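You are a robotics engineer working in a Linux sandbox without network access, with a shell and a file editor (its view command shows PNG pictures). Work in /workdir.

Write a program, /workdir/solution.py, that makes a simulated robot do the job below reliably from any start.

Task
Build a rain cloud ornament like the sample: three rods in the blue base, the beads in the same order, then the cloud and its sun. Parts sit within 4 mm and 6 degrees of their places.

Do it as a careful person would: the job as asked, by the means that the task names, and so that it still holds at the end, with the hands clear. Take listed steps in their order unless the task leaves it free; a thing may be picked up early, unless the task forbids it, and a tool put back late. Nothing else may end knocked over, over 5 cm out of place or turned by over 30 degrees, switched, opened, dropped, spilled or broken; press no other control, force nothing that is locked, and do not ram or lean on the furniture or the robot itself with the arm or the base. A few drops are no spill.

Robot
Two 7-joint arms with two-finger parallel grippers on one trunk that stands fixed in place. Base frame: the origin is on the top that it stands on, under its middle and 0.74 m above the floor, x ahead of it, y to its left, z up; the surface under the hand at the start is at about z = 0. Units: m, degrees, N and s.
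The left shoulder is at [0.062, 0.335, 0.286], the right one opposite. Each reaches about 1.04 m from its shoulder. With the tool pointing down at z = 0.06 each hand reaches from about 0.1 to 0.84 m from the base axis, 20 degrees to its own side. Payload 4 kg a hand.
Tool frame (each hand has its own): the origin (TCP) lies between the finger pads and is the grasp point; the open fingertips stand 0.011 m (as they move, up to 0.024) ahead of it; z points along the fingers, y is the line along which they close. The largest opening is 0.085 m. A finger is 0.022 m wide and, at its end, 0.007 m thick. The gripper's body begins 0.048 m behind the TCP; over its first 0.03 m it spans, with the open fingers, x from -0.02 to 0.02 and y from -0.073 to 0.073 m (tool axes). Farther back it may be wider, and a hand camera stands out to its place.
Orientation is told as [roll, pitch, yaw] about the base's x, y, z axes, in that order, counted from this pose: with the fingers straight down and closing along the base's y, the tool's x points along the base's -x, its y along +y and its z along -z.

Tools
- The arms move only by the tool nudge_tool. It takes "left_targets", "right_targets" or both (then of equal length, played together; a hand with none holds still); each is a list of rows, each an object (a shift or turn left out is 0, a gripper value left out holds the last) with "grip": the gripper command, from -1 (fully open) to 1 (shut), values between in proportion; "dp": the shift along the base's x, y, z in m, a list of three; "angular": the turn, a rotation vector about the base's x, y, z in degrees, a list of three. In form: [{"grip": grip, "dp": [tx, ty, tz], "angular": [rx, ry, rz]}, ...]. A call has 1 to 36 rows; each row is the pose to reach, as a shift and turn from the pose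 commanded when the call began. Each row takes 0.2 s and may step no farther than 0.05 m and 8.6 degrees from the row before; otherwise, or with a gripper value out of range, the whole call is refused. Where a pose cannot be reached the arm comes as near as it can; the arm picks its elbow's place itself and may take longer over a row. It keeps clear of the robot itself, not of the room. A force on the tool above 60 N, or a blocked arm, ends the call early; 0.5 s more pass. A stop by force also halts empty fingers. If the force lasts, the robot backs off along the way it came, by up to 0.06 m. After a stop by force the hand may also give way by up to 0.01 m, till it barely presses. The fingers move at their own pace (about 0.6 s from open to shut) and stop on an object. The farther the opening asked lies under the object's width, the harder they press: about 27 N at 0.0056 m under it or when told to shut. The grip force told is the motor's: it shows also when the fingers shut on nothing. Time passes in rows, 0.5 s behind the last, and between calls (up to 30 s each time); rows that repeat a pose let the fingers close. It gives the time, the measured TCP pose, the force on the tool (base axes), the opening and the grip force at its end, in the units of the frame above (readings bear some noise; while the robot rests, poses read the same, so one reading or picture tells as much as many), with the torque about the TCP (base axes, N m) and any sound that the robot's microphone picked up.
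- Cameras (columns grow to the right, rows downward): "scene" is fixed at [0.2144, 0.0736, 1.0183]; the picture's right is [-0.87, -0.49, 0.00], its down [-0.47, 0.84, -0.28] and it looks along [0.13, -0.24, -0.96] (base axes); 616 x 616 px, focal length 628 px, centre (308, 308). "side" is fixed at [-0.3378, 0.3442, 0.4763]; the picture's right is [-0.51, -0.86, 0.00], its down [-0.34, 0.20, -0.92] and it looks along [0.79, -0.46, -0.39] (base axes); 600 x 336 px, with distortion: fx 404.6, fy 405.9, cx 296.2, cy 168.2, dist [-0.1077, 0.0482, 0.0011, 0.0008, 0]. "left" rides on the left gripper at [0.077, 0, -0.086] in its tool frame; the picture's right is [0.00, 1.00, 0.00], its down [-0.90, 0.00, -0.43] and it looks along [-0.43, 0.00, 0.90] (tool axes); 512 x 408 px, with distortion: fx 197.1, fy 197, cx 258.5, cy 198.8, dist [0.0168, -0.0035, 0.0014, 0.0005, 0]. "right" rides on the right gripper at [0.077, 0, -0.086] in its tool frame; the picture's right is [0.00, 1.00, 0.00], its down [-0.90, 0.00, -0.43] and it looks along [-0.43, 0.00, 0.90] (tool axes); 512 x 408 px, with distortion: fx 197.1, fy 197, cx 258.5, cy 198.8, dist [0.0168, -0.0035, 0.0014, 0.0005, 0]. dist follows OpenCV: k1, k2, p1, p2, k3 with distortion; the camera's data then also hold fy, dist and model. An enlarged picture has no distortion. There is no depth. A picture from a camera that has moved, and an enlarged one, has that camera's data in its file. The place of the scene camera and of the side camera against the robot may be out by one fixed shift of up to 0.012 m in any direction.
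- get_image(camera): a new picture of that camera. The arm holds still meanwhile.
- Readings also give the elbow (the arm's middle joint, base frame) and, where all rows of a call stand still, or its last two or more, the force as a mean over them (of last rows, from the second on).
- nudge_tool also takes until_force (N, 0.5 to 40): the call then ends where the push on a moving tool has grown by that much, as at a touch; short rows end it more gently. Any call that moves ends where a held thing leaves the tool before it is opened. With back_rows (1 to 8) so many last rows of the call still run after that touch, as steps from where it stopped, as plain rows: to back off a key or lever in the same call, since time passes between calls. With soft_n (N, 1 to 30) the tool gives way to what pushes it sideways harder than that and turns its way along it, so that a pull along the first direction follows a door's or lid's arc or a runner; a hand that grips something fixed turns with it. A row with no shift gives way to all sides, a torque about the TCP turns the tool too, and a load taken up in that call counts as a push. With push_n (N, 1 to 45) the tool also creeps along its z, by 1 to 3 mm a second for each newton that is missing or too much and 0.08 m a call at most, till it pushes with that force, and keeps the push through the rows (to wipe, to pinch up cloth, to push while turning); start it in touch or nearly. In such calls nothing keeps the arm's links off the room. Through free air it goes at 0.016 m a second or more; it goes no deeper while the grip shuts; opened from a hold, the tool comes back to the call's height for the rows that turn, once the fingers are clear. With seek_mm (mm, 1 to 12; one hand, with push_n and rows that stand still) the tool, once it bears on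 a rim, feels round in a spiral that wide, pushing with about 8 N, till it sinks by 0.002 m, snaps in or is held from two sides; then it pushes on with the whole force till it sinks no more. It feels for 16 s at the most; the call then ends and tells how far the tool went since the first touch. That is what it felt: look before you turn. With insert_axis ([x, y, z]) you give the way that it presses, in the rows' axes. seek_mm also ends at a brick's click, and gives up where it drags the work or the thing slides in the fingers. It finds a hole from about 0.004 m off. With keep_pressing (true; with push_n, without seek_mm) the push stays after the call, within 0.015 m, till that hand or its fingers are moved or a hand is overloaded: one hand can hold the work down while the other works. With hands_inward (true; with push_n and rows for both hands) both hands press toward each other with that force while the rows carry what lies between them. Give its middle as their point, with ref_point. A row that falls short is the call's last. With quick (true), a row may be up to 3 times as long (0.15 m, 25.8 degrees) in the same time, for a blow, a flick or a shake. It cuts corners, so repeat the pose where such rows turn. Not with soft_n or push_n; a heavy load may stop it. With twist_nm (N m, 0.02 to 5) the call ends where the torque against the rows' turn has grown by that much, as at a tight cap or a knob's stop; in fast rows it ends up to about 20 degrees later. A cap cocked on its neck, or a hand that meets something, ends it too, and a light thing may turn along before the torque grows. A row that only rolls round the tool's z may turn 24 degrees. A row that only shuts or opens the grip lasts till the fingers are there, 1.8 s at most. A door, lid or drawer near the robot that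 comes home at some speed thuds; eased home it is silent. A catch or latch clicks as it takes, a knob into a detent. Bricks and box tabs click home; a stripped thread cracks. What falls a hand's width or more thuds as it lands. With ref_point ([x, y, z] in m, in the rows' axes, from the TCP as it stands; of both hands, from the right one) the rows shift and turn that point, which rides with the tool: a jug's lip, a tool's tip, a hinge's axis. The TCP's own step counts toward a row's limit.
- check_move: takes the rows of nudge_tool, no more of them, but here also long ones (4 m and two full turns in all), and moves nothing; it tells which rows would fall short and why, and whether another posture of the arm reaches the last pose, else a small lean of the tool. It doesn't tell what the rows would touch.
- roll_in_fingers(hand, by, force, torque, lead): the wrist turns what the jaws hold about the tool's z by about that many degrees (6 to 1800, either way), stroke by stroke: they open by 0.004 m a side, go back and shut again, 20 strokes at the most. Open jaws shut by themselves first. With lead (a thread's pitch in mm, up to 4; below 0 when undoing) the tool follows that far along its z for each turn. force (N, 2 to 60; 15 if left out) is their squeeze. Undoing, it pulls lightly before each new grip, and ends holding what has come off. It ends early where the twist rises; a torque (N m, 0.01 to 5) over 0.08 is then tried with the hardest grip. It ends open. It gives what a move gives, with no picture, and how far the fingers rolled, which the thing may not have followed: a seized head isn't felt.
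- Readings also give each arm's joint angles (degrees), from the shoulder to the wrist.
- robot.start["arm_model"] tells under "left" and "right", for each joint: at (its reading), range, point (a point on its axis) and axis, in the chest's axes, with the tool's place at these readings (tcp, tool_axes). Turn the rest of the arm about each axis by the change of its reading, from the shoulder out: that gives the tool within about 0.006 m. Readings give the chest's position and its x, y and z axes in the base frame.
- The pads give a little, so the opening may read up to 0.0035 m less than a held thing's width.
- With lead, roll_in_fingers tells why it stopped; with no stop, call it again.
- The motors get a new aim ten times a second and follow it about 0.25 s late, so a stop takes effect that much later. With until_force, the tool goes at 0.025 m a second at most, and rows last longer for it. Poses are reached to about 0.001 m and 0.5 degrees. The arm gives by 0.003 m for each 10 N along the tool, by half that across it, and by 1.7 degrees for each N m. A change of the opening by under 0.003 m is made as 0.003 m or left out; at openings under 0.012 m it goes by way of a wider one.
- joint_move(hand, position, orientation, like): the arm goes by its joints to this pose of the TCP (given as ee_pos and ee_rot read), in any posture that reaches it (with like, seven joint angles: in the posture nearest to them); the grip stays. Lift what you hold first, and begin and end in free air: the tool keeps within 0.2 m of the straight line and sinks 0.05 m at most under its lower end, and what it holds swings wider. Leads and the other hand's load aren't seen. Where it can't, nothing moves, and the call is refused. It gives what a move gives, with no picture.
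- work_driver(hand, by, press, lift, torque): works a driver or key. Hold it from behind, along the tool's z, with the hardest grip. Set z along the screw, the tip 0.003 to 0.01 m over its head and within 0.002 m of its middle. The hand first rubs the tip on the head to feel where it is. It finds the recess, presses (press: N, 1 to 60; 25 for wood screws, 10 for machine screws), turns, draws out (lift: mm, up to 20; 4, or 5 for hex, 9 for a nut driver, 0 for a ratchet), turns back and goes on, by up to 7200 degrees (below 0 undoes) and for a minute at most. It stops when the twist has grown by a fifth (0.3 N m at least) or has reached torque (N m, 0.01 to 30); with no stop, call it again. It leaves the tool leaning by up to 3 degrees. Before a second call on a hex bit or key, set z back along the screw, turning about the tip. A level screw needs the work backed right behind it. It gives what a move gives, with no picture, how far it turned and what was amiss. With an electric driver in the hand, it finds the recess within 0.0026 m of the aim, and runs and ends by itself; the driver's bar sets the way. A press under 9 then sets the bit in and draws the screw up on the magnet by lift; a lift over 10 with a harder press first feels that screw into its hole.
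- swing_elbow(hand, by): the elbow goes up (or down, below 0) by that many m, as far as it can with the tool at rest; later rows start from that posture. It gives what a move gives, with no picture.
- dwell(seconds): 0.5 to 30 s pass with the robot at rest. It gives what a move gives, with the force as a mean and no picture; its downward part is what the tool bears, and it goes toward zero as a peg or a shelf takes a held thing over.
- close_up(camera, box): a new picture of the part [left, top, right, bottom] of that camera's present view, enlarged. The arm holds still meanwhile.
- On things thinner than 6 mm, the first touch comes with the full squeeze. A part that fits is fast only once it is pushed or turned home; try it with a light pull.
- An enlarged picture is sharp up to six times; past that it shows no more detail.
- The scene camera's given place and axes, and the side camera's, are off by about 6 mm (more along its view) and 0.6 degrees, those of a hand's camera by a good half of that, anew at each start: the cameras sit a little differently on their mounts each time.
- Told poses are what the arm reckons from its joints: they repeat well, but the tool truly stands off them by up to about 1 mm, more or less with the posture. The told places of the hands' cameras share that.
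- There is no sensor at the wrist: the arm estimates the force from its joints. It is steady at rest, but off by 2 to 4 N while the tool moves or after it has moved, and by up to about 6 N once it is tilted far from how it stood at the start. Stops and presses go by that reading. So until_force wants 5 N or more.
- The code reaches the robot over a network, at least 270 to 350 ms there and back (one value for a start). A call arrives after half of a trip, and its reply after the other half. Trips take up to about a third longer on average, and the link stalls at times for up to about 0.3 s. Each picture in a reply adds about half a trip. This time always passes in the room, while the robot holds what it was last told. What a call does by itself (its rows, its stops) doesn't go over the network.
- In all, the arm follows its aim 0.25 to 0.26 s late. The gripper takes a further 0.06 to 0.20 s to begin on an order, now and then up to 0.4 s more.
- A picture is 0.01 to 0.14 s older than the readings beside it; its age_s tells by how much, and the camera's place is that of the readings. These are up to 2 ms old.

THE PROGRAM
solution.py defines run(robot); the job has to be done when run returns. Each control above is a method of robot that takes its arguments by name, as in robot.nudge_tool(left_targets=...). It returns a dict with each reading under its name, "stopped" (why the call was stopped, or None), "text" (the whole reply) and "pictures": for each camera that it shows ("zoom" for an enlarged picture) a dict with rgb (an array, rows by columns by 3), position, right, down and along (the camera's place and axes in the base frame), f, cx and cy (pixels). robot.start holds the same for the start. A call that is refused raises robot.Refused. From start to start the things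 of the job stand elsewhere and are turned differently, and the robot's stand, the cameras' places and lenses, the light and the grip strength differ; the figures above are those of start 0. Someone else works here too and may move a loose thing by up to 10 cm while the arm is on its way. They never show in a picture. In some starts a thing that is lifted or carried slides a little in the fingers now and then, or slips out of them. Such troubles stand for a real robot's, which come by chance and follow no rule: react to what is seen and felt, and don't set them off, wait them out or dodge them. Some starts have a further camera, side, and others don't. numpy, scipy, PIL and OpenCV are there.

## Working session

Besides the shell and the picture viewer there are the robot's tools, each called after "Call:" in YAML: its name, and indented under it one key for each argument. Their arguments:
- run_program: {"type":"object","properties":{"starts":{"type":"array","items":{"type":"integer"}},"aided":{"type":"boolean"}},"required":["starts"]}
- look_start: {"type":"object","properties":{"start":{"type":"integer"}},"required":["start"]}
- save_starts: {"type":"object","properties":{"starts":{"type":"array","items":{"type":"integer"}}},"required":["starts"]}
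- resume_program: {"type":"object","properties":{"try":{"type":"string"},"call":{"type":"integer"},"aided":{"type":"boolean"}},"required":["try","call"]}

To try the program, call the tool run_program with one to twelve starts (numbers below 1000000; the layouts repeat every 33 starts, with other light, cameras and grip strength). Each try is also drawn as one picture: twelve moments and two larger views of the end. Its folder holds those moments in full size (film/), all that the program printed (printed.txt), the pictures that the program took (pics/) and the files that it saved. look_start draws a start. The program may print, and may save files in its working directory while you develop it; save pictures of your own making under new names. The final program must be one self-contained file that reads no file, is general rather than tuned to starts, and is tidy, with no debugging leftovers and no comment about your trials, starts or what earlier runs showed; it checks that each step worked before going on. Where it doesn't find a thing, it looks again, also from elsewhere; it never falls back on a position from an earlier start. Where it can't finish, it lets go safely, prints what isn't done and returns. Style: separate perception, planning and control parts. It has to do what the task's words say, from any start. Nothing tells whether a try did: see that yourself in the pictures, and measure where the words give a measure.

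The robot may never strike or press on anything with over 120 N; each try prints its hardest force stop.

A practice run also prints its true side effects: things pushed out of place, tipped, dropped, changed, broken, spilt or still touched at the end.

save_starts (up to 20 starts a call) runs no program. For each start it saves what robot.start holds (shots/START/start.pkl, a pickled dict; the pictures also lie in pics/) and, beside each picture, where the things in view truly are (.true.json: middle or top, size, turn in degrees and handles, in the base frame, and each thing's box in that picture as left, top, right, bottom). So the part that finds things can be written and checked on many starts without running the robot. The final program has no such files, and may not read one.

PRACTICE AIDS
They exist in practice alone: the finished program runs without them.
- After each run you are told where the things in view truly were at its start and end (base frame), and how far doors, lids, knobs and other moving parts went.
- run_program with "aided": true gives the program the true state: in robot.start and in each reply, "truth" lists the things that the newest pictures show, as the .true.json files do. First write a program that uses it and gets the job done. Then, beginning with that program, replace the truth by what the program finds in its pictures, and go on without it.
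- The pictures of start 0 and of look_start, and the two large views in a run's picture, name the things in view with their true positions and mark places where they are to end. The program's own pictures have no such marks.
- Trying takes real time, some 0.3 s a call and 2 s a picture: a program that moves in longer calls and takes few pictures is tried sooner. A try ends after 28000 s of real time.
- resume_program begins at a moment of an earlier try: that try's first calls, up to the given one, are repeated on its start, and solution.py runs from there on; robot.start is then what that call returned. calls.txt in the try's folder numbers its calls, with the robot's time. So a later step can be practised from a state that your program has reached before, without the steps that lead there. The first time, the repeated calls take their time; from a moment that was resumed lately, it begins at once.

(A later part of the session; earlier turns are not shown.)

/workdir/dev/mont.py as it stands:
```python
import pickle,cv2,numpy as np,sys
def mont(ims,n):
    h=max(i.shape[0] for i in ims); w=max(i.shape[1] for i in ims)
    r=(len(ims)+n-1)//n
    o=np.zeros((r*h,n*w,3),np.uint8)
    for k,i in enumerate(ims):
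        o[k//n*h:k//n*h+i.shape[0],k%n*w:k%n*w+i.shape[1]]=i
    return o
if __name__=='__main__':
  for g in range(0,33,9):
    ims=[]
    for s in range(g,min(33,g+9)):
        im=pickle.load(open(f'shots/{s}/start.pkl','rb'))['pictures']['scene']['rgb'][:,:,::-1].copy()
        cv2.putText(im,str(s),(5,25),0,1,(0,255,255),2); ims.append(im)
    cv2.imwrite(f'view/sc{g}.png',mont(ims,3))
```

```bash
cd /workdir && cat src/30_control.py
```

```text
# ======================================================================================
# Control
# ======================================================================================

WIDE_OPEN = 0.085


class Hand:
    """One arm with its gripper and camera: sends the orders and keeps the newest readings."""

    def __init__(self, robot, name):
        self.robot, self.name = robot, name
        self.arm = Arm(robot.start["arm_model"][name], np.array(robot.start["chest position"]))
        self.camera = Camera(MOUNT, np.zeros(3))
        self.lens = robot.get_image(camera=name)["pictures"][name]
        self.load = None  # the thing that is held, with its pose in the tool frame
        self._read(robot.start)
        self.aim = self.pose

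    def _read(self, reply):
        self.pose = shift(*reply[f"{self.name}_ee_pos"])
        self.pose[:3, :3] = (Rotation.from_euler("xyz", reply[f"{self.name}_ee_rot"], degrees=True).as_matrix()
                             @ TOOL_DOWN[:3, :3])
        self.joints = np.array(reply[f"{self.name}_joint angles"])
        self.opening = reply[f"{self.name}_grip_width"]
        self.stopped = reply["stopped"]

    def follow(self, poses, opening=None, **options):
        """Plays poses as rows; tells whether they all ran without a stop."""
        for first in range(0, len(poses), 36):
            batch = poses[first:first + 36]
            rows = [{"dp": (pose[:3, 3] - self.aim[:3, 3]).tolist(), "angular": turn_between(self.aim, pose).tolist()}
                    for pose in batch]
            if opening is not None:
                rows[0]["grip"] = float(np.clip(1 - 2 * opening / WIDE_OPEN, -1, 1))
            self._read(self.robot.nudge_tool(**{f"{self.name}_targets": rows}, **options))
            if self.stopped or length(self.pose[:3, 3] - batch[-1][:3, 3]) > 6 * MM:
                self.aim = self.pose
                return False
            self.aim = batch[-1]
        return True

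    def move(self, pose, step=0.025, **options):
        return self.follow(straight_line(self.aim, pose, step), **options)

    def feel(self, pose, step, force=7):
        """Moves slowly and stops at a touch; tells whether it got there without one."""
        return self.move(pose, step, until_force=force)

    def grip(self, opening):
        self.follow([self.aim], opening)

    def posture(self):
        """The joint angles for the present pose with the elbow set upright."""
        joints = self.arm.joints(self.aim)[0]
        joints[6] += 360 * round((self.joints[4] + self.joints[6] - joints[4] - joints[6]) / 360)
        return joints

    def set_posture(self, joints):
        pose = self.arm.chain(joints)[2][0]
        angles = Rotation.from_matrix((pose @ TOOL_DOWN)[:3, :3]).as_euler("xyz", degrees=True)
        try:
            self._read(self.robot.joint_move(hand=self.name, position=pose[:3, 3].tolist(),
                                             orientation=angles.tolist(), like=joints.tolist()))
        except self.robot.Refused:
            count = int(np.abs(joints - self.posture()).max() / 5) + 2
            poses = [self.aim, *self.arm.chain(np.linspace(self.posture(), joints, count)[1:])[2]]
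            return self.follow([row for pair in zip(poses, poses[1:]) for row in straight_line(*pair)])
        self.aim = self.pose if self.stopped else pose
        return not self.stopped

    def travel(self, way):
        """Goes along joint waypoints, in legs over which the tool stays near the straight line."""
        for start, end in zip(way, way[1:]):
            for legs in itertools.count(int(np.abs(end - start).max() / 160) + 1):
                points = self.arm.chain(np.linspace(start, end, 2 * legs + 1))[2][:, :3, 3]
                bulges = points[1::2] - (points[:-1:2] + points[2::2]) / 2
                if length(bulges).max() < 0.12 and bulges[:, 2].min() > -0.03:
                    break
            if not all(self.set_posture(joints) for joints in np.linspace(start, end, legs + 1)[1:]):
                return False
        return True

    def view(self, box):
        """A view of a part of the camera's picture. Later moves count from the pose that it tells."""
        picture = self.robot.close_up(camera=self.name, box=[int(edge) for edge in box])["pictures"]["zoom"]
        view = View(picture, self.camera, self.opening, self.pose[:3, 3])
        note(hand=self.name, tcp=self.pose[:3, 3], opening=self.opening, mount=self.camera.mount, cast=self.camera.cast)  # DEV
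        self.aim = view.tool
        return view

    def view_of(self, points, margin):
        """A view enlarged to just hold some points and a margin around them."""
        local = place(inverse(self.pose @ self.camera.mount), np.reshape(points, (-1, 3)))
        scales = self.lens["f"] / np.maximum(local[:, 2:], 0.03)
        size = np.array(self.lens["rgb"].shape[1::-1])
        pixels = np.clip(local[:, :2] * scales + (self.lens["cx"], self.lens["cy"]), 0, size)
        low, high = (pixels - margin * scales).min(axis=0), (pixels + margin * scales).max(axis=0)
        half = np.clip(((high - low) / size).max(), 1 / 6, 1) * size / 2
        middle = np.clip((low + high) / 2, half, size - half)
        return self.view([*(middle - half), *(middle + half)])

    def would_see(self, poses, points):
        """For each tool pose, the share of the points that the camera would see past fingers and load."""
        balls = np.r_[finger_balls(self.opening), thing_balls(self.load.kind, self.load.pose)]
        field = 0.46 * np.array(self.lens["rgb"].shape[1::-1]) / self.lens["f"]
        shares = []
        for pose in poses:
            local = place(inverse(pose @ self.camera.mount), points)
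            framed = (np.abs(local[:, :2]) < field * local[:, 2:]).all(axis=1)
            shares.append((framed & in_the_open(self.camera.mount[:3, 3], place(inverse(pose), points), balls)).mean())
        return np.array(shares)

    def panorama(self):
        """Two overlapping views of all that the camera sees beyond the fingers."""
        height, width = self.lens["rgb"].shape[:2]
        return [self.view([left * width, 0, (left + 0.53) * width, 0.53 * height]) for left in (0, 0.47)]


class Arms:
    """Moves either hand through the scene, the other arm making way."""

    def __init__(self, hands, scene):
        self.hands, self.scene = hands, scene

    def other(self, hand):
        return self.hands[1 - self.hands.index(hand)]

    def room(self, hand, without=(), leeway=0.0, other_postures=()):
        other = self.other(hand).arm
        limbs = [solid for joints in other_postures for solid in arm_solids(other, joints)]
        return self.scene.room(without, column_solids(other) + limbs, leeway)

    def space(self, hand, **options):
        balls = hand_balls(hand.opening)
        if hand.load:
            balls = np.vstack([balls, thing_balls(hand.load.kind, hand.load.pose)])
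        return Space(hand.arm, balls, self.room(hand, **options))

    def draw_in(self, hand):
        """Brings a hand from where it starts up and toward its own shoulder, which no wall can bar."""
        outward = (hand.aim[:3, 3] - hand.arm.shoulder) * (1, 1, 0)
        above = raised(hand.aim, 0.04)
        high = shift(*(unit(outward) * min(0, 0.36 - length(outward)))) @ raised(hand.aim, 0.44 - hand.aim[2, 3])
        hand.follow(straight_line(hand.aim, above) + straight_line(above, high), WIDE_OPEN)
        hand.set_posture(np.clip(hand.posture(), Arm.LOW, Arm.HIGH))
        hand.travel([hand.posture(), np.r_[hand.posture()[0], high_posture(hand.arm, 0)[1:]]])

    def make_way(self, idle, postures):
        """Parks the idle arm clear of postures of the other, unless it is clear already."""
        beside = Room([solid for joints in postures for solid in arm_solids(self.other(idle).arm, joints)], NO_WALLS)
        space = self.space(idle)
        clearance = beside.gaps(*space.body(idle.joints))[0]
        if clearance > 0.09:
            return
        parks = np.array([high_posture(idle.arm, inward, *form) for inward in range(-105, 120, 15)
                          for form in ((-5, 80), (-8, 118), (-8, 50, 28))])
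        parks = parks[space.gaps(parks) > 0.015]
        clearances = np.minimum(beside.gaps(*space.body(parks)), 0.25)
        for index in np.argsort(0.1 * effort(parks, idle.joints) - clearances)[:4]:
            if clearances[index] < clearance + 0.02 or self._travel(idle, parks[index]):
                return

    def _travel(self, hand, joints):
        way = Route(self.space(hand, other_postures=[self.other(hand).joints]), hand.posture(), joints).find()
        if not way: note('NO WAY', hand.name, hand.posture(), joints)  # DEV
        return bool(way) and hand.travel(way)

    def go(self, hand, joints):
        self.make_way(self.other(hand), np.linspace(hand.posture(), joints, 6)[1:])
        if np.abs(hand.joints - joints).max() > 1 and not self._travel(hand, joints):
            raise Setback(f"the {hand.name} arm did not get through")

    def go_to(self, hand, pose):
        """Goes to a tool pose: in a straight line if it is close by."""
        if length(pose[:3, 3] - hand.aim[:3, 3]) > 0.02 or length(turn_between(hand.aim, pose)) > 8:
            self.go(hand, hand.arm.joints(pose)[0])
        elif not hand.move(pose):
            raise Setback(f"the {hand.name} hand was stopped")

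    def withdraw(self, hand, height=0.2):
        """Lifts a hand straight up, as far toward a height as it is free to go."""
        space = self.space(hand, leeway=1, other_postures=[self.other(hand).joints])
        poses = straight_line(hand.aim, raised(hand.aim, max(height - hand.aim[2, 3], 0.0)), 0.02)
        joints = hand.arm.joints(poses)
        gaps = space.gaps(joints)
        free = (hand.arm.slack(joints) > -3) & (gaps >= min(gaps[0], 0.01) - MM)
        hand.follow(poses[:np.append(free, False).argmin()])
```

```bash
cd /workdir && sed -n 1,290p src/40_job.py
```

```text
# ======================================================================================
# The job
# ======================================================================================


def outline_points(kind, pose):
    return place(pose, SHAPES[kind].edges[::3, 0])


class Lookout:
    """Takes the hands' cameras to where they can tell what the scene doesn't know yet."""

    # High postures (inward pan, stoop, bend, nod, roll): a first round, then views from elsewhere.
    ROUND = [(45, -5, 85, 5), (90, -5, 85, 5), (-10, -5, 85, 12)]
    ELSEWHERE = [(20, 15, 70, 5), (60, 15, 70, 5), (-50, -5, 85, 10), (90, -5, 85, 0, 70), (90, -5, 85, 0, -70),
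                 (0, 10, 75, 0, 90), (0, 10, 75, 0, -90), (45, 25, 65, 0, 90), (45, 25, 65, 0, -90)]

    def __init__(self, arms):
        self.arms, self.hands, self.scene = arms, arms.hands, arms.scene

    def missing(self):
        known = self.scene.things + [hand.load for hand in self.hands if hand.load]
        return [kind for kind, count in Scene.COUNTS.items() if sum(thing.kind == kind for thing in known) < count]

    def onto(self, view, subject=None):
        """A view in which all known things but its subject may be in the way."""
        loads = [Thing(hand.load.kind, hand.aim @ hand.load.pose) for hand in self.hands if hand.load]
        return view.past([thing for thing in self.scene.things if thing is not subject] + loads)

    def first_survey(self):
        for hand in self.hands:
            seated = self._calibrate(hand)
            self.arms.draw_in(hand)
            if not (self._calibrate(hand) or seated):
                raise Setback(f"the {hand.name} camera doesn't see its fingers")
        for hand in self.hands:
            views = hand.panorama()
            hand.camera.cast = colour_cast(views)
            self.scan(hand, views)
        for hand in self.hands:
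            for form in self.ROUND[1:]:
                self._scan_from(hand, form)

    @staticmethod
    def _calibrate(hand):
        return hand.opening > WIDE_OPEN - MM and calibrate(hand.view_of(outline_points("fingers", hand.pose), 8 * MM))

    def search(self, needed):
        """Looks from one place after another until nothing is missing, or at least nothing needed."""
        for forms, sought in ((self.ROUND, Scene.COUNTS), (self.ELSEWHERE, needed)):
            for hand, form in itertools.product(sorted(self.hands, key=lambda h: h.pose[2, 3]), forms):
                if any(kind in sought for kind in self.missing()):
                    self._scan_from(hand, form)

    def _scan_from(self, hand, form):
        joints = high_posture(hand.arm, *form)
        if self.arms.space(hand).gaps(joints)[0] > 0.015:
            with contextlib.suppress(Setback):
                self.arms.go(hand, joints)
                self.scan(hand, hand.panorama())

    def scan(self, hand, views):
        """Adds the missing things that these views suggest and that an enlarged view confirms."""
        self.scene.widen(open_table(views))
        self.recheck([thing for thing in self.scene.all("bead", *Scene.PATCHES) if thing.seat is None], views)
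        for kind in self.missing():
            if kind in Scene.PATCHES:
                self._scan_large(hand, views, kind)
        if self.scene.one("holder") and {"rod", "sun"} & set(self.missing()):
            self._scan_holder(hand, views)
        if "bead" in self.missing():
            self._scan_beads(hand, views)
        note('scan', hand.name, 'missing', self.missing(), len(self.scene.all('bead')), things=[(t.kind, t.pose, t.colour, t.seat) for t in self.scene.things], open=self.scene.open_points)  # DEV

    def _scan_large(self, hand, views, kind):
        for rough in self.scene.large_spots(kind, views)[:2]:
            view = hand.view_of(outline_points(kind, rough.pose), 0.015)
            match = locate(SHAPES[kind], [rough.pose, rough.pose @ turn(z=180)], [view], RESTING, 6 * MM, 1.5 * MM)
            note('  large', kind, round(rough.quality, 2), round(match.quality, 2), view.frames(outline_points(kind, match.pose)).mean().round(2), fit=(kind, match.pose))  # DEV
            if match.quality > 0.55 and view.frames(outline_points(kind, match.pose)).mean() > 0.6:
                self.scene.add(Thing(kind, match.pose))
                return

    def _scan_holder(self, hand, views):
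        holder = self.scene.one("holder")
        if not any(view.frames(holder.middle) for view in views):
            return
        places = [("rod", "rod tip", holder.pose @ rod) for rod in RODS_IN_HOLDER]
        places.append(("sun", "sun head", holder.pose @ SUN_IN_HOLDER))
        view = hand.view_of(np.vstack([outline_points(part, pose) for _, part, pose in places]), 0.015)
        for kind, part, pose in places:
            if kind in self.missing() and all(length((known.pose - pose)[:3, 3]) > 0.02 for known in self.scene.all(kind)):
                match = locate(SHAPES[part], [pose], [view], Freedom((4, 4, 1), (1, 1, 2)), 6 * MM, 0.7 * MM)
                note('  in holder', kind, round(match.quality, 2), match.count, fit=(part, match.pose))  # DEV
                if match.quality > 0.4:
                    self.scene.add(Thing(kind, pose))

    def _scan_beads(self, hand, views):
        enlarged = []
        for spot in self.scene.round_spots(views)[:14]:
            if not any(self.scene.in_sight(spot, view) for view in views):
                continue
            view = next((view for view in enlarged if view.frames(spot, 45)), None)
            if view is None:
                view = hand.view_of(spot, 0.06)
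                enlarged = enlarged[-2:] + [view]
            match = locate_bead(spot, self.scene.floor(spot), [view], 6 * MM, MM)
            bead = Thing("bead", match.pose, bead_colour(match.pose, [view]))
            note('  bead', bead.colour, round(match.quality, 2), bead.middle * 1000, round(bead.lean), fit=('bead', match.pose))  # DEV
            if match.quality > 0.55 and self.scene.in_sight(bead.middle, view):
                self.scene.add(bead)

    def look_at(self, point, distance, azimuths, slant):
        """Brings an empty hand's camera to face a point; gives that hand."""
        options = [(*plan_look(self.arms.space(hand), hand.posture(), point, distance, azimuths, slant), hand)
                   for hand in self.hands if not hand.load]
        _, joints, hand = min(options, key=lambda option: option[0])
        if joints is None:
            raise Setback("there is no place to look from")
        self.arms.go(hand, joints)
        return hand

    def side_views(self, pose, points, distance, sides=(-90, 90)):
        """Yields views of points from either long side of a pose, from one slant after another."""
        for slant, side in itertools.product((50, 35, 62), sides):
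            with contextlib.suppress(Setback):
                hand = self.look_at(points.mean(axis=0), distance, [bearing(pose[:3, 0]) + side], slant)
                yield hand.view_of(points, 0.015)

    @staticmethod
    def near_side_first(pose):
        return (-90, 90) if pose[:3, 1] @ pose[:3, 3] > 0 else (90, -90)

    def read_sample(self):
        """The sample's bead colours, rod by rod from the bottom up, and the side of its lettering."""
        sample = self.scene.one("sample")
        for view in self.side_views(sample.pose, outline_points("sample", sample.pose), 0.3, self.near_side_first(sample.pose)):
            match = locate(SHAPES["sample"], [sample.pose, sample.pose @ turn(z=180)], [view], RESTING, 8 * MM, MM)
            base = match.pose @ BASE_IN_SAMPLE
            order = [[bead_colour(base @ bead_seat(rod, level), [view]) for level in range(3)] for rod in range(3)]
            front = lettered_side(base, [view])
            at_hand = [bead.colour for bead in self.scene.all("bead")]
            plausible = all(sum(order, []).count(colour) >= min(at_hand.count(colour), 3) for colour in at_hand)
            note('sample', round(match.quality, 2), order, front, plausible, fit=('sample', match.pose))  # DEV
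            if match.quality > 0.5 and front and plausible:
                sample.pose = match.pose
                return order, front
        raise Setback("the sample could not be read")

    def orient_base(self, front):
        """Turns the base's frame so that its lettering is on the same side as the sample's."""
        base = self.scene.one("base")
        for view in self.side_views(base.pose, outline_points("base", base.pose), 0.27, self.near_side_first(base.pose)):
            self.measure(base, view)
            side = lettered_side(base.pose, [view])
            note('base side', side, bearing(base.pose[:3, 0]))  # DEV
            if side:
                self.scene.update(base, base.pose @ turn(z=0 if side == front else 180))
                return
        raise Setback("the base's lettering could not be seen")

    def measure(self, thing, view):
        """Corrects a thing's pose from a close view; forgets the thing if it is no longer there."""
        view = self.onto(view, thing)
        if thing.kind == "bead":
            match = locate_bead(thing.middle, self.scene.floor(thing.middle), [view], 9 * MM, MM)
        elif thing.kind in ("rod", "sun"):
            shape = SHAPES["rod tip" if thing.kind == "rod" else "sun head"]
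            match = locate(shape, [thing.pose], [view], Freedom((9, 9, 0.5), (0.3, 0.3, 3)), 8 * MM, 0.5 * MM)
        else:
            flips = (0, 180) if thing.kind == "cloud" else (0,)
            guesses = [thing.pose @ turn(z=flip + yaw) for flip in flips for yaw in (0, -1.5, 1.5)]
            match = locate(SHAPES[thing.kind], guesses, [view], RESTING, 8 * MM, MM)
        note('measure', thing, round(match.quality, 2), match.count, (match.pose - thing.pose)[:3, 3] * 1000, 'z', round(match.pose[2, 3] * 1000, 1), 'lean', round(Thing('bead', match.pose).lean), fit=(thing.kind, match.pose))  # DEV
        if match.quality < 0.5:
            self.scene.forget(thing)
            raise Setback(f"the {thing} is not where it was")
        self.scene.update(thing, match.pose)
        if thing.kind == "bead":
            thing.colour = bead_colour(match.pose, [view])

    def recheck(self, things, views):
        """Forgets those things that the views show to be gone; gives the poses of those seen well."""
        seen = {}
        for thing in things:
            match = locate(SHAPES[thing.kind], [thing.pose], [self.onto(view, thing) for view in views],
                           Freedom((5, 5, 0.5), (0.1, 0.1, 2)), 6 * MM, 1.5 * MM)
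            if match.count > 45: note('  near', thing, round(match.quality, 2), match.count, (match.pose - thing.pose)[:3, 3] * 1000, fit=(thing.kind, match.pose))  # DEV
            if match.count > 45 and match.quality > 0.55:
                seen[thing] = match.pose
            elif match.count > 45 and match.quality < 0.3:
                self.scene.forget(thing)
        return seen

    def check_around(self, hand, centre):
        """Makes sure that the things near one are where they were, and corrects their poses."""
        near = [thing for thing in self.scene.near(centre.middle, ("bead", *Scene.PATCHES), 0.08) if thing is not centre]
        if near:
            view = hand.view_of(np.vstack([outline_points(thing.kind, thing.pose) for thing in near]), 0.01)
            for thing, pose in self.recheck(near, [view]).items():
                self.scene.update(thing, pose)
        for thing in near:
            if thing not in self.scene.things:
                raise Setback(f"the {thing} is not where it was")

    def measure_load(self, hand):
        """Corrects the pose of a held thing; a rod shows so little that it is seen against two backgrounds."""
        views = []
        for pose in [raised(hand.aim, 0.025)] * (hand.load.kind == "rod") + [hand.aim]:
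            if pose is not hand.aim:
                hand.move(pose)
            views.append(hand.view_of(outline_points(hand.load.kind, hand.pose @ hand.load.pose), 0.012))
        match = locate_held(hand.load, views)
        note('held', hand.load, round(match.quality, 2), match.count, (match.pose - hand.load.pose)[:3, 3] * 1000, turn_between(hand.load.pose, match.pose), 'w', hand.opening, fit=(hand.load.kind, views[-1].tool @ match.pose), prior=hand.load.pose)  # DEV
        if match.quality > (0.35 if hand.load.kind == "rod" else 0.45):
            hand.load.pose = match.pose

    def measure_mouth(self, hand, seat):
        """The displacement of what a part goes into or onto from where the base alone would have it."""
        base = self.scene.one("base")
        self.measure(base, hand.view_of(outline_points("base", base.pose), 0.012))
        if seat.kind == "rod":
            return np.eye(4)
        if seat.kind == "sun":
            cloud = base.pose @ CLOUD_SEAT
            view = self.onto(hand.view_of(place(cloud, SLOT), 0.035), self.scene.one("cloud"))
            match = locate(SHAPES["cloud"], [cloud], [view], Freedom((4, 4, 0.4), (0.5, 0.3, 2)), 4 * MM, 0.4 * MM)
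            note('mouth cloud', round(match.quality, 2), match.count, (inverse(cloud) @ match.pose)[:3, 3] * 1000, turn_between(cloud, match.pose), fit=('cloud', match.pose))  # DEV
            if match.quality < 0.35:
                raise Setback("the cloud's slot is not to be seen")
            return match.pose @ inverse(cloud)
        rods = [rod.pose for rod in self.scene.fitted()
                if rod.kind == "rod" and (seat.kind == "cloud" or abs(rod.seat[0, 3] - seat.pose[0, 3]) < MM)]
        tips = np.array([place(rod, (0, 0, ROD_LENGTH)) for rod in rods])
        view = hand.view_of(tips, 0.015)
        matches = [locate(SHAPES["rod tip"], [rod], [view], Freedom((3, 3, 0.1), (0.5, 0.5, 0.1)), 3 * MM, 0.3 * MM)
                   for rod in rods]
        offsets = [place(match.pose, (0, 0, ROD_LENGTH)) - tip for match, tip in zip(matches, tips) if match.quality > 0.35]
        for match in matches: note('mouth rod', round(match.quality, 2), match.count, np.array(offsets).ravel() * 1000, fit=('rod tip', match.pose))  # DEV
        return shift(*(np.min(offsets, axis=0) + np.max(offsets, axis=0)) / 2) if offsets else np.eye(4)

    def shows_seated(self, seat, view):
        """Whether a view shows a part of the right kind and colour in a seat."""
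        pose = self.scene.one("base").pose @ seat.pose
        shape = SHAPES[{"rod": "rod tip", "sun": "sun head"}.get(seat.kind, seat.kind)]
        view = self.onto(view, next((part for part in self.scene.things if part.seat is seat.pose), None))
        match = locate(shape, [pose], [view], Freedom((2, 2, 2), (2, 2, 2)), 4 * MM, 0.6 * MM)
        middle = shape.edges[:, 0].mean(axis=0)
        note('seated?', seat, round(match.quality, 2), match.count, (place(match.pose, middle) - place(pose, middle)) * 1000, turn_between(pose, match.pose), fit=(seat.kind, match.pose))  # DEV
        return (match.quality > 0.42 and length(place(match.pose, middle) - place(pose, middle)) < 4 * MM
                and length(turn_between(pose, match.pose)) < 6
                and (seat.kind != "bead" or bead_colour(match.pose, [view]) == seat.colour))

    def inspect(self, seats):
        """Those of some seats that are seen to be filled, from at most two side views."""
        base, filled = self.scene.one("base"), []
        points = np.vstack([outline_points("base", base.pose)] + [outline_points(s.kind, base.pose @ s.pose) for s in seats])
        for view in itertools.islice(self.side_views(base.pose, points, 0.27, self.near_side_first(base.pose)), 2):
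            self.measure(base, view)
            filled += [seat for seat in seats if seat not in filled and self.shows_seated(seat, view)]
            if len(filled) == len(seats):
                break
        return filled


class Builder:
    """Puts the ornament together, part by part."""

    ATTEMPTS = 8
    PROBES = np.vstack([(0, 0), circle(0, 0, 1.5, 6), circle(0, 0, 3.2, 7)]) * MM  # offsets tried at a mouth

    def __init__(self, robot):
        self.hands = [Hand(robot, name) for name in ("left", "right")]
        around = [circle(*hand.arm.shoulder[:2], 0.14, 16) for hand in self.hands]
        around += [circle(*hand.pose[:2, 3], 0.05, 16) for hand in self.hands]
        self.scene = Scene(MAST_SOLIDS, np.vstack(around))
        self.arms = Arms(self.hands, self.scene)
        self.lookout = Lookout(self.arms)
        self.front = self.oriented_base = self.origin = None

    def build(self):
        """Does the job; gives a list of what is not done."""
        try:
            self.lookout.first_survey()
            self.lookout.search(Scene.COUNTS)
            if not self.scene.one("sample"):
                raise Setback("the sample was not found")
            order, self.front = self.lookout.read_sample()
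```

```bash
cd /workdir && sed -n 290,560p src/40_job.py; cat dev/wrap.py
```

```text
            order, self.front = self.lookout.read_sample()
        except Setback as setback:
            return [f"the whole ornament ({setback})"]
        seats = plan_seats(order)
        for number, seat in enumerate(seats):
            trouble = self.fill(seat)
            if trouble:
                return [f"{seat} ({trouble})", *map(str, seats[number + 1:])]
        seats = [seat for seat in seats if seat.kind != "rod"]  # by now the rods show only by what they carry
        try:
            filled = self.lookout.inspect(seats)
        except Setback as setback:
            return [f"the last check ({setback})"]
        return [f"{seat} (not seen in its place)" for seat in seats if seat not in filled]

    def stand_clear(self):
        for hand in self.hands:
            if hand.load:
                self.put_back(hand)
            self.arms.withdraw(hand, 0.3)

    def fill(self, seat):
        """Brings a part to its seat, whatever goes wrong on the way; else gives the last setback."""
        trouble, unsure = None, False
        for _ in range(self.ATTEMPTS):
            try:
                self.find_base()
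                hand = next((hand for hand in self.hands if hand.load), None)
                if unsure and not hand and self.lookout.inspect([seat]):
                    return self.record(seat)
                if trouble:
                    self.lookout.search([] if hand or self.scene.loose(seat.kind, seat.colour) else [seat.kind])
                    self.find_base()
                unsure = False
                hand = hand or self.fetch(seat)
                unsure = True
                self.fit(hand, seat)
                pose = self.scene.one("base").pose @ seat.pose
                if self.lookout.shows_seated(seat, hand.view_of(outline_points(seat.kind, pose), 0.015)):
                    return self.record(seat)
                raise Setback(f"the {seat} is not seen in its place")
            except Setback as setback:
                note('SETBACK', setback, scene=[(t.kind, t.pose, t.colour, t.seat) for t in self.scene.things])  # DEV
                trouble = setback
                self.recover()
        return trouble

    def record(self, seat):
        self.scene.add(Thing(seat.kind, self.scene.one("base").pose @ seat.pose, seat.colour, seat.pose))

    def recover(self):
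        for hand in self.hands:
            if hand.load and not self.holding(hand):
                hand.load = None
            if hand.pose[2, 3] < 0.2:
                self.arms.withdraw(hand, 0.22)

    def find_base(self):
        if not self.scene.one("base"):
            self.lookout.search(["base"])
        base = self.scene.one("base")
        if not base:
            raise Setback("the base was not found")
        if base is not self.oriented_base:
            self.lookout.orient_base(self.front)
            self.oriented_base = base

    @staticmethod
    def holding(hand):
        return hand.opening > {"bead": 17, "cloud": 11}.get(hand.load.kind, 3) * MM

    def choose(self, things, goals, hands, leeway=0.0):
        """The hand and the transfer that bring one of these things to a goal best, or None."""
        options = [(hand, plan_transfer(hand.arm, self.arms.room(hand, [thing], leeway), thing, goals, hand.posture()))
                   for hand in hands for thing in things]
        return min((option for option in options if option[1]), default=None,
                   key=lambda option: option[1].cost + 2 * option[0].pose[2, 3])

    def fetch(self, seat):
        """Takes a part for a seat in a way that lets it be put there; gives the hand that holds it."""
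        for _ in range(6):
            parts = self.scene.loose(seat.kind, seat.colour)
            if not parts:
                raise Setback(f"no {seat} was found")
            goals = seat.goals(self.scene.one("base").pose)
            choice = self.choose(parts, goals, self.hands)
            if not choice:
                self.rearrange(parts, goals)
            elif self.take(*choice, goals):
                return choice[0]
        raise Setback(f"no {seat} can be taken")

    def stopovers(self, part, goals):
        """Goals on the table from which one more transfer would bring a part to one of these goals."""
        found = []
        for pose in free_rests(part.kind, self.scene.room([part]), [hand.arm for hand in self.hands]):
            plans = [plan_transfer(hand.arm, self.arms.room(hand, [part]), Thing(part.kind, pose), goals, hand.posture())
                     for hand in self.hands]
            if any(plans):
                found.append((min(plan.cost for plan in plans if plan), pose))
        found.sort(key=lambda option: option[0])
        return [goal for cost, pose in found[:6] for goal in resting_goals(part.kind, pose, cost - found[0][0])]

    def rearrange(self, parts, goals):
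        """Moves one of these parts to where it is fewer transfers from the goals, or else a bead out of the way."""
        routes = {part: goals for part in parts}
        for part in parts * 2:
            routes[part] = self.stopovers(part, routes[part])
            if self.shift_to(part, routes[part]):
                return
        for bead in self.scene.near(parts[0].middle, ["bead"], 0.15):
            poses = free_rests("bead", self.scene.room(), [hand.arm for hand in self.hands])
            if self.shift_to(bead, [goal for pose in poses for goal in resting_goals("bead", pose, 3 - 3 * pose[2, 2])]):
                return
        self.scene.forget(parts[0])
        raise Setback(f"the {parts[0]} is out of the hands' reach")

    def shift_to(self, thing, goals):
        """Sets about moving a thing to a goal on the table; tells whether there was a way."""
        choice = self.choose([thing], goals, self.hands)
        if choice and self.take(*choice, goals):
            self.set_down(choice[0], goals)
        return bool(choice)

    def take(self, hand, plan, goals):
        """Looks at a thing from close by and picks it up; tells whether the plan still held."""
        thing, colour, lean = plan.thing, plan.thing.colour, plan.thing.lean
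        for _ in range(3):
            note('PLAN', thing, hand.name, round(plan.cost, 1), 'slant', round(angle_between(plan.pick[:3, 2], -UP)), 'open', plan.opening, thing.middle * 1000)  # DEV
            hand.grip(plan.opening)
            self.arms.go_to(hand, raised(plan.pick, PICK_RISE))
            self.lookout.check_around(hand, thing)
            self.lookout.measure(thing, hand.view_of(outline_points(thing.kind, thing.pose), 0.014))
            choice = self.choose([thing], goals, [hand], 0.005)
            if not choice or thing.colour != colour or abs(thing.lean - lean) > 30:
                return False
            plan = choice[1]
            if length(turn_between(hand.aim, plan.pick)) < 8:
                break
        self.scene.forget(thing)
        self.pick_up(hand, plan)
        return True

    def pick_up(self, hand, plan):
        thing, above = plan.thing, raised(plan.pick, PICK_RISE)
        if length(turn_between(hand.aim, above)) >= 8:
            self.arms.go_to(hand, above)
        approach = straight_line(hand.aim, above) + straight_line(above, raised(plan.pick, 0.036), 0.02)
        free = hand.follow(approach, plan.opening) and hand.feel(raised(plan.pick, 2 * MM * plan.hold.grazing), 4 * MM)
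        if free and plan.hold.grazing:
            free = hand.feel(raised(plan.pick, -7 * MM), MM)
        if not free:
            if hand.pose[2, 3] - plan.pick[2, 3] > 2.5 * MM:
                raise Setback(f"the fingers met something on their way to the {thing}")
            hand.move(raised(hand.aim, MM))
        self.origin = plan.pick @ plan.hold.pose
        grasp = inverse(raised(plan.pick, hand.aim[2, 3] - plan.pick[2, 3])) @ self.origin
        hand.grip(0.0)
        note('grip', hand.opening, (hand.pose - plan.pick)[:3, 3] * 1000)  # DEV
        if abs(hand.opening - plan.hold.width + MM) > 3 * MM:
            hand.grip(plan.opening)
            raise Setback(f"the fingers did not close on the {thing}")
        hand.load = Thing(thing.kind, grasp, thing.colour)
        if not hand.move(above, 0.02) or not self.holding(hand):
            raise Setback(f"the {thing} did not come along")

    def plan_release(self, hand, goals):
        """The pose at which the held thing is best let go."""
        for leeway in (0.0, 0.008):
            room = self.arms.room(hand, leeway=leeway)
            target = plan_put(hand.arm, room, hand.load.pose, hand.opening, goals, hand.posture())[1]
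            if target is not None:
                return target
        return None

    def let_go(self, hand, rise):
        hand.grip(hand.opening + RELEASE_GAP)
        hand.load = None
        if abs(hand.aim[2, 1]) > 0.7:  # one finger is under the thing
            hand.move(hand.aim @ shift(z=-0.022), 6 * MM)
        hand.move(raised(hand.aim, rise))

    def set_down(self, hand, goals):
        """Stands the held thing on the table and looks at how it came to rest."""
        target = self.plan_release(hand, goals)
        thing = Thing(hand.load.kind, self.origin if target is None else target, hand.load.colour)
        tool = thing.pose @ inverse(hand.load.pose)
        self.arms.go_to(hand, raised(tool, PICK_RISE))
        if hand.move(raised(tool, 0.036)):
            hand.feel(tool, 3 * MM)
        self.let_go(hand, PICK_RISE)
        self.scene.add(thing)
        self.lookout.measure(thing, hand.view_of(outline_points(thing.kind, thing.pose), 0.014))

    def put_back(self, hand):
        with contextlib.suppress(Setback):
            self.set_down(hand, [])

    def peek(self, hand, seat, target):
        """The tool pose near a seat from which the camera sees both the part and where it goes."""
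        base = self.scene.one("base").pose
        over = raised(target, (base @ seat.pose - target)[2, 3] + seat.entry + Seat.HOVER) @ inverse(hand.load.pose)
        offsets = np.vstack([(0, 0)] + [circle(0, 0, radius * MM, 12) for radius in (12, 20, 30, 45, 70, 100, 140)])
        poses = np.array([shift(*offset) @ over for offset in offsets])
        joints = hand.arm.joints(poses)
        gaps = self.arms.space(hand, leeway=0.005).gaps(joints)
        hindrance = np.maximum(8 - gaps / MM, 0) / 4 + np.maximum(-2 - hand.arm.slack(joints), 0)
        hindrance[1:] = np.maximum.accumulate(hindrance[1:].reshape(-1, 12)).ravel()
        scores = (3 * hand.would_see(poses, place(base, seat.mouth())) - length(offsets) / 0.08 - hindrance
                  + 6 * np.minimum(hand.would_see(poses, outline_points("base", base)), 0.6))
        return poses[scores.argmax()]

    def fit(self, hand, seat):
        """Puts the held part in its seat, feeling around for the mouth if it meets a rim."""
        for probe in self.PROBES:
            target, mouth = self.line_up(hand, seat)
            if self.insert(hand, seat, shift(*probe) @ target, mouth):
                return
        raise Setback(f"the {seat} did not go in")

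    def line_up(self, hand, seat):
        """Holds the part over its seat and measures both; gives its pose to be and the mouth's offset."""
        base = self.scene.one("base")
        for attempt in range(4):
            target = self.plan_release(hand, seat.goals(base.pose))
            if target is None:
                self.put_back(hand)
                raise Setback(f"the {seat} can't be brought to its place as it is held")
            pose = self.peek(hand, seat, target)
            if attempt and length(turn_between(hand.aim, pose)) < 8 or attempt == 3:
                return target, mouth
            self.arms.go_to(hand, pose)
            if not self.holding(hand):
                raise Setback(f"the {seat} slipped out")
            self.lookout.measure_load(hand)
            mouth = self.lookout.measure_mouth(hand, seat)

    def insert(self, hand, seat, target, mouth):
        """Slides the held part into its seat by touch and lets it go; tells whether it left the hand."""
        lift = target[2, 3] - (self.scene.one("base").pose @ seat.pose)[2, 3]
        grasp = inverse(hand.load.pose)
        entry = mouth @ raised(target, seat.entry - lift) @ grasp
        home = (mouth @ target if seat.kind == "sun" else target) @ grasp
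        end = home if seat.kind == "bead" else raised(home, -10 * MM)
        over = raised(entry, max(hand.aim[2, 3] - entry[2, 3], 8 * MM))
        start = raised(hand.aim, over[2, 3] - hand.aim[2, 3])
        free = (hand.follow([start] + straight_line(start, over, 0.015) + [over] + straight_line(over, raised(entry, 5 * MM)))
                and hand.feel(raised(entry, -6 * MM), 1.5 * MM))
        if free and entry[2, 3] - home[2, 3] > 0.02:
            free = hand.feel(raised(home, 5 * MM), 5 * MM)
        free = free and hand.feel(end, 1.5 * MM)
        if entry[2, 3] - hand.pose[2, 3] > 5 * MM and hand.pose[2, 3] - home[2, 3] > 2.5 * MM and self.holding(hand):
            free = hand.feel(end, 1.5 * MM, force=18)
        depth = entry[2, 3] - hand.pose[2, 3]
        note('insert', seat, 'lift', round(lift * 1000), 'depth', round(depth * 1000, 1), 'short', round((hand.pose[2, 3] - home[2, 3]) * 1000, 1), free)  # DEV
        if self.holding(hand) and (depth < min(0.6 * seat.entry, 0.015) or free and seat.kind in ("cloud", "sun")):
            hand.move(raised(hand.aim, max(depth, 0) + Seat.HOVER))
            return False
        self.let_go(hand, max(depth + Seat.HOVER, 0.055))
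        return True


def run(robot):
    builder = Builder(robot)
    try:
        left = builder.build()
    finally:
        builder.stand_clear()
    print("Not done: " + ", ".join(left) if left else "The ornament is built.")


import pickle as _pickle, time as _time, traceback as _tb
class _Logged:
    def __init__(s, robot):
        s._r, s.start, s.Refused, s.calls, s.clock = robot, robot.start, robot.Refused, [], 0
        s._add('start', {}, robot.start)
    def _add(s, name, args, reply):
        r = dict(reply)
        r['pictures'] = {k: {a: b for a, b in p.items() if a != 'rgb'} for k, p in (reply.get('pictures') or {}).items()}
        s.calls.append(dict(name=name, args=args, reply=r, notes=[])); s.last = reply; s.clock = reply.get('clock', s.clock)
    def __getattr__(s, name):
        def call(**args):
            try: reply = getattr(s._r, name)(**args)
            except s.Refused as e:
                s._add(name, args, {'refused': str(e)}); note('REFUSED', name, str(e)[:300]); raise
            s._add(name, args, reply)
            if reply.get('stopped'): note('stopped', name, reply['stopped'])
            return reply
        return call
_R = None
def note(*a, **data):
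    if a:
        with open('notes.txt', 'a') as f: print(f'[{len(_R.calls)-1} t={_R.clock:.0f} cpu={_time.process_time():.0f}]', *a, file=f)
    if data: _R.calls[-1]['notes'].append(data)
_run = run
def run(robot):
    global _R
    np.set_printoptions(precision=1, suppress=True, linewidth=200)
    _R = _Logged(robot)
    try: _run(_R)
    except Exception: print(_tb.format_exc()[-900:]); note(_tb.format_exc())
    finally: _pickle.dump(_R.calls, open('calls.pkl', 'wb'))
```

```bash
cd /workdir && cat dev/data.py dev/ed.py dev/t_phantom.py dev/rep.py; cat dev/mock.py
```

```text
import pickle,glob,os,cv2,sys,numpy as np,importlib.util
sys.path.insert(0,'/workdir/dev')
from mont import mont
np.set_printoptions(precision=2,suppress=True,linewidth=200)
KN={'ornament base':'base','raindrop bead':'bead','brass rod':'rod','plywood cloud':'cloud','plywood sun':'sun','sample ornament':'sample','rod holder':'holder','bead board':'board'}
def pics(run,tags=None):
    d=f'/workdir/runs/{run}'; c=pickle.load(open(d+'/calls.pkl','rb'))
    fs=sorted((f for f in glob.glob(d+'/pics/*.png') if not os.path.basename(f).startswith('000')),key=lambda f:int(os.path.basename(f).split('_')[0]))
    out=[]; k=0
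    for i,x in enumerate(c[1:],1):
        for name,p in x['reply'].get('pictures',{}).items():
            n={}
            for m in x['notes']: n.update(m)
            if k<len(fs) and (tags is None or n.get('tag') in tags or i in tags):
                p=dict(p,rgb=cv2.imread(fs[k])[:,:,::-1].copy()); out.append(dict(n,i=i,pic=p,truth=x['reply'].get('truth'),file=fs[k]))
            k+=1
    return out
def sheet(items,n,k=1,name='a'):
    ims=[]
    for e in items:
        im,lab=e if isinstance(e,tuple) else (e['pic']['rgb'],f"{e['i']} {e.get('tag','')}")
        im=cv2.resize(np.ascontiguousarray(im[:,:,::-1]),None,fx=k,fy=k,interpolation=cv2.INTER_AREA); cv2.putText(im,lab,(4,14),0,0.45,(0,0,255),1); ims.append(im)
    cv2.imwrite(f'/workdir/view/{name}.png',mont(ims,n))
def src(*names):
    import types
    m=types.ModuleType('S'); sys.modules['S']=m
    for n in names or sorted(glob.glob('/workdir/src/*.py')):
        exec(compile(open(n).read(),n,'exec'),m.__dict__)
    return m
def overlay(S,view,items,k=1,raw=None):
    im=cv2.resize(np.clip(view.rgb if raw is None else raw,0,255).astype(np.uint8),None,fx=k,fy=k,interpolation=cv2.INTER_CUBIC)
    for shape,pose in items:
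        p,d=S.visible_edges(shape,pose,view)
        if not len(p): continue
        px,n,db=S.drawn(view,pose,p,d); m,c=S.nearest_edges(view,px,n,db,2.5)
        for q,mm,cc in zip(px,m,c):
            cv2.circle(im,tuple(int(v) for v in ((q+.5)*k-.5)*8),8,(0,255,0) if cc>.5 and abs(mm)<1.5 else (255,0,0),-1,cv2.LINE_AA,3)
    return im
def tpose(S,t):
    c=t['centre']; return S.shift(c[0],c[1],t['foot_top_z'][0])@S.turn(z=t['yaw'])
def tru(e,kind): return [t for t in e['truth'] if KN[t['name']]==kind]
def refcam(S,s,h):
    x=pickle.load(open('/workdir/dev/mv.pkl','rb'))[s,h]; return S.Camera(S.MOUNT@S.shift(*x[:3]/1000)@S.turn(*x[3:6]),np.zeros(3))
def rect(S,view,pose,u,v,ur,vr,res,step=10,outline=None):
    U,V=np.meshgrid(np.arange(ur[0],ur[1],res),np.arange(vr[1],vr[0],-res))
    im=S.sample_at(view.rgb,view.project(S.place(pose,(U[...,None]*np.array(u)+V[...,None]*np.array(v))/1000))).astype(np.uint8); g=im.copy()
    for a in range(int(np.ceil(ur[0]/step))*step,ur[1],step):
        x=int(round((a-ur[0])/res)); cv2.line(g,(x,0),(x,9999),(0,255,0),1)
        for i in(im,g): cv2.putText(i,str(a),(x+1,10),0,0.33,(255,0,0),1)
    for a in range(int(np.ceil(vr[0]/step))*step,vr[1],step):
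        y=int(round((vr[1]-a)/res)); cv2.line(g,(0,y),(9999,y),(0,255,0),1)
        for i in(im,g): cv2.putText(i,str(a),(1,y-1),0,0.33,(255,0,0),1)
    im=cv2.addWeighted(im,0.78,g,0.22,0)
    if outline is not None:
        for p in outline: cv2.circle(im,(int((p[0]-ur[0])/res*8),int((vr[1]-p[1])/res*8)),8,(255,0,0),-1,cv2.LINE_AA,3)
    return im
def old(run,n):
    import json
    f=glob.glob(f'/workdir/runs/{run}/pics/{n:03d}_*.json')[0]; p=json.load(open(f)); p['rgb']=cv2.imread(f[:-4]+'png')[:,:,::-1].copy(); return p
def calls(run): return pickle.load(open(f'/workdir/runs/{run}/calls.pkl','rb'))
def views(S,run,idx=None):
    c=calls(run); out=[]
    for e in pics(run,idx):
        if 'mount' in e:
            e['view']=S.View(e['pic'],S.Camera(e['mount'],e['cast']),e['opening'],e['tcp']); e['fits']=[n['fit'] for n in c[e['i']]['notes'] if 'fit' in n]; out.append(e)
    return out
def show(S,run,idx,n=3,k=0.8,name='a',plain=False):
    sheet([(overlay(S,e['view'],[] if plain else [(S.SHAPES[a],b) for a,b in e['fits']],1,e['pic']['rgb']),str(e['i'])) for e in views(S,run,idx)],n,k,name)
def shows(S,pairs,n=3,k=0.8,name='a'):
    sheet([(overlay(S,e['view'],[(S.SHAPES[a],b) for a,b in e['fits']],1,e['pic']['rgb']),f"{run} {e['i']}") for run,idx in pairs for e in views(S,run,idx)],n,k,name)
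def rep(p,*pairs):
    p='/workdir/src/'+p; s=open(p).read()
    for a,b in zip(pairs[::2],pairs[1::2]):
        assert s.count(a)==1,(p,s.count(a),a[:80]); s=s.replace(a,b)
    open(p,'w').write(s)
def block(p,start,end,new):
    p='/workdir/src/'+p; s=open(p).read(); assert s.count(start)==1,(p,s.count(start),start)
    i=s.index(start); j=s.index(end,i+1) if end else len(s); open(p,'w').write(s[:i]+new+s[j:])
import sys; sys.path.insert(0,'/workdir/dev')
from data import *
import re
S=src(); S.note=lambda *a,**k:None
ims=[];good=[];bad=[]
for d in sorted(sum((glob.glob(f'/workdir/runs/{a}*') for a in sys.argv[1:]),[])):
    r=os.path.basename(d); c=calls(r)
    for l in open(d+'/notes.txt'):
        m=re.match(r'\[(\d+) .*?\]   bead (\w+) ([\d.]+) \[(.*)\]',l)
        if not m: continue
        i=int(m.group(1)); p=np.array(m.group(4).split(),float)/1000; q=float(m.group(3))
        T=[t['centre'] for x in c[max(i-6,0):i+6] for t in x['reply'].get('truth') or [] if t['name']=='raindrop bead']
        ok=S.length(np.array(T)-p).min()<.02; (good if ok else bad).append(q)
        if (not ok and q>.52 or ok and q<.55) and len(ims)<12:
            e=views(S,r,[i])[0]; f=[b for a,b in e['fits'] if S.length(S.Thing('bead',b).middle-p)<.002]
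            im=overlay(S,e['view'],[(S.SHAPES['bead'],f[0])],1,e['pic']['rgb']); x,y=np.maximum(e['view'].project(p).astype(int)-100,0); ims.append((im[y:y+200,x:x+200],f'{r[:3]} {r[9:]} {i} {q} {ok}'))
print(np.histogram(good,np.arange(0,1.01,.1))[0],np.histogram(bad,np.arange(0,1.01,.1))[0]); sheet(ims,6)
import sys,glob,re,os,pickle,numpy as np
sys.path.insert(0,'/workdir/dev')
from data import KN
for d in sorted(sum((glob.glob(f'/workdir/runs/{a}*') for a in sys.argv[1:]),[]),key=lambda d:(d.split('_start')[0],int(d.split('start')[-1]))):
    L=open(d+'/notes.txt').read().splitlines(); print('==',os.path.basename(d),L[-1].split(']')[0][1:],open(d+'/printed.txt').read().strip()[-200:])
    last=None; n=0
    for l in L:
        m=re.search(r'held .*?\[(.*?)\] \[(.*?)\]',l); odd=False
        if m:
            a,b=(np.array(x.split(),float) for x in m.groups()); odd=np.abs(a).max()>3 or np.abs(b[:2]).max()>4
        m=re.search(r'(measure|held|seated\?|mouth) [a-z ]+ ([\d.]+) ',l)
        if m and float(m.group(2))<(0.4 if 'held rod' in l else 0.5): odd=True
        m=re.search(r'insert .* short (\S+)',l)
        if m and abs(float(m.group(1)))>2.2: odd=True
        if odd or re.search('SETBACK|REFUSED|NO WAY|Error',l) or ('stopped' in l and 'as was asked' not in l):
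            t=l.split('] ',1)[-1]
            if t!=last and n<int(os.environ.get('N',14)): print('  ',re.sub(r' t=\d+ cpu=\d+','',l)[:135]); n+=1
            last=t
import sys,os,time; sys.path.insert(0,'/workdir/dev')
from data import *
import lay
from scipy.spatial.transform import Rotation
S=src(); LOG=[]; S.note=lambda *a,**k:LOG.append(' '.join(map(str,a)))
class Mock:
    class Refused(Exception): pass
    def __init__(s,start):
        s.start=dict(start); s.start.setdefault('stopped',None); s.st={k:v for k,v in s.start.items() if k!='pictures'}; s.width=0; s.deg=0
    def joint_move(s,hand,position,orientation,like):
        s.deg+=np.abs(np.subtract(like,s.st[hand+'_joint angles'])).max()
        s.st.update({hand+'_ee_pos':position,hand+'_ee_rot':orientation,hand+'_joint angles':like}); return dict(s.st)
    def nudge_tool(s,**a):
        for h in s.hands:
            r=a.get(h.name+'_targets')
            if r:
                p=S.shift(*(h.aim[:3,3]+r[-1]['dp']))@S.turn(*r[-1]['angular'])@S.shift(*-h.aim[:3,3])@h.aim
                s.st[h.name+'_ee_pos']=p[:3,3]; s.st[h.name+'_ee_rot']=Rotation.from_matrix((p@S.TOOL_DOWN)[:3,:3]).as_euler('xyz',degrees=True)
                j=h.arm.joints(p)[0]; j[6]+=360*round((h.joints[4]+h.joints[6]-j[4]-j[6])/360); s.st[h.name+'_joint angles']=j
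                if 'grip' in r[0]: s.st[h.name+'_grip_width']=(1-r[0]['grip'])/2*.085 if r[0]['grip']<1 else s.width
        return dict(s.st)
    def get_image(s,camera): return {'pictures':{camera:dict(rgb=np.zeros((408,512,3)),f=197,cx=256,cy=204)}}
def logged(run):
    c=calls(run); ns=[n for x in c for n in x['notes'] if 'things' in n]; n=next((n for n in ns if len(n['things'])==18),ns[-1])
    first=[m for m in ns if not any(t[3] is not None for t in m['things'])][-1]
    return c[0]['reply'],[S.Thing(*t) for t in n['things']],first['open']
def builder(start,things,open_points):
    r=Mock(start); b=S.Builder(r); r.hands=b.hands; L=b.lookout
    b.scene.things=list(things); b.scene.open_points=open_points
    for h in b.hands: h.view_of=lambda *a:None; b.arms.draw_in(h)
    L.first_survey=lambda:None; L.search=lambda *a:None
    L.read_sample=lambda:([['blue','white','teal'],['teal','blue','white'],['white','teal','blue']],-1)
    L.orient_base=L.measure=L.check_around=L.measure_load=lambda *a:None
    L.measure_mouth=lambda *a:np.eye(4); L.shows_seated=lambda *a:True; L.inspect=lambda s:s
    take=b.take
    def t(hand,plan,goals):
        choose=b.choose
        def ch(*a,**k):
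            c=choose(*a,**k)
            if c: r.width=c[1].hold.width-0.001
            return c
        b.choose=ch
        try: return take(hand,plan,goals)
        finally: b.choose=choose
    b.take=t
    def ins(hand,seat,target,mouth): hand.move(target@S.inverse(hand.load.pose)); b.let_go(hand,max(seat.entry+.014-(target-b.scene.one('base').pose@seat.pose)[2,3],.055)); return True
    b.insert=ins
    return b
def plot(scene,name='a',extra=()):
    im=np.full((700,900,3),255,np.uint8); P=lambda p:np.int32(np.c_[450-np.array(p)[:,1]*600,520-np.array(p)[:,0]*600])
    cv2.polylines(im,[P(scene.open_points)],True,(0,160,0))
    for pose,half,rd in scene.fixed+S.thing_solids(scene.things)+list(extra):
        c=S.place(pose,np.array(list(__import__('itertools').product(*[(-h,h) for h in half]))))[:,:2]
        cv2.polylines(im,[cv2.convexHull(P((c[:,None]+S.circle(0,0,rd,12)).reshape(-1,2)))],True,(0,0,0))
    return im
if __name__=='__main__':
    for d in sorted(sum((glob.glob(f'/workdir/runs/{a}') for a in sys.argv[1:]),[])):
        LOG.clear(); t0=time.time(); b=builder(*logged(os.path.basename(d))); left=b.build()
        print(os.path.basename(d),round(time.time()-t0),left[:1],'picks',sum(l.startswith('grip') for l in LOG),'maxcost',max(float(l.split(' slant')[0].split()[-1]) for l in LOG if l.startswith('PLAN')),sorted({l[:60] for l in LOG if l.startswith(('SETBACK','NO WAY'))})[:3],flush=True)
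```

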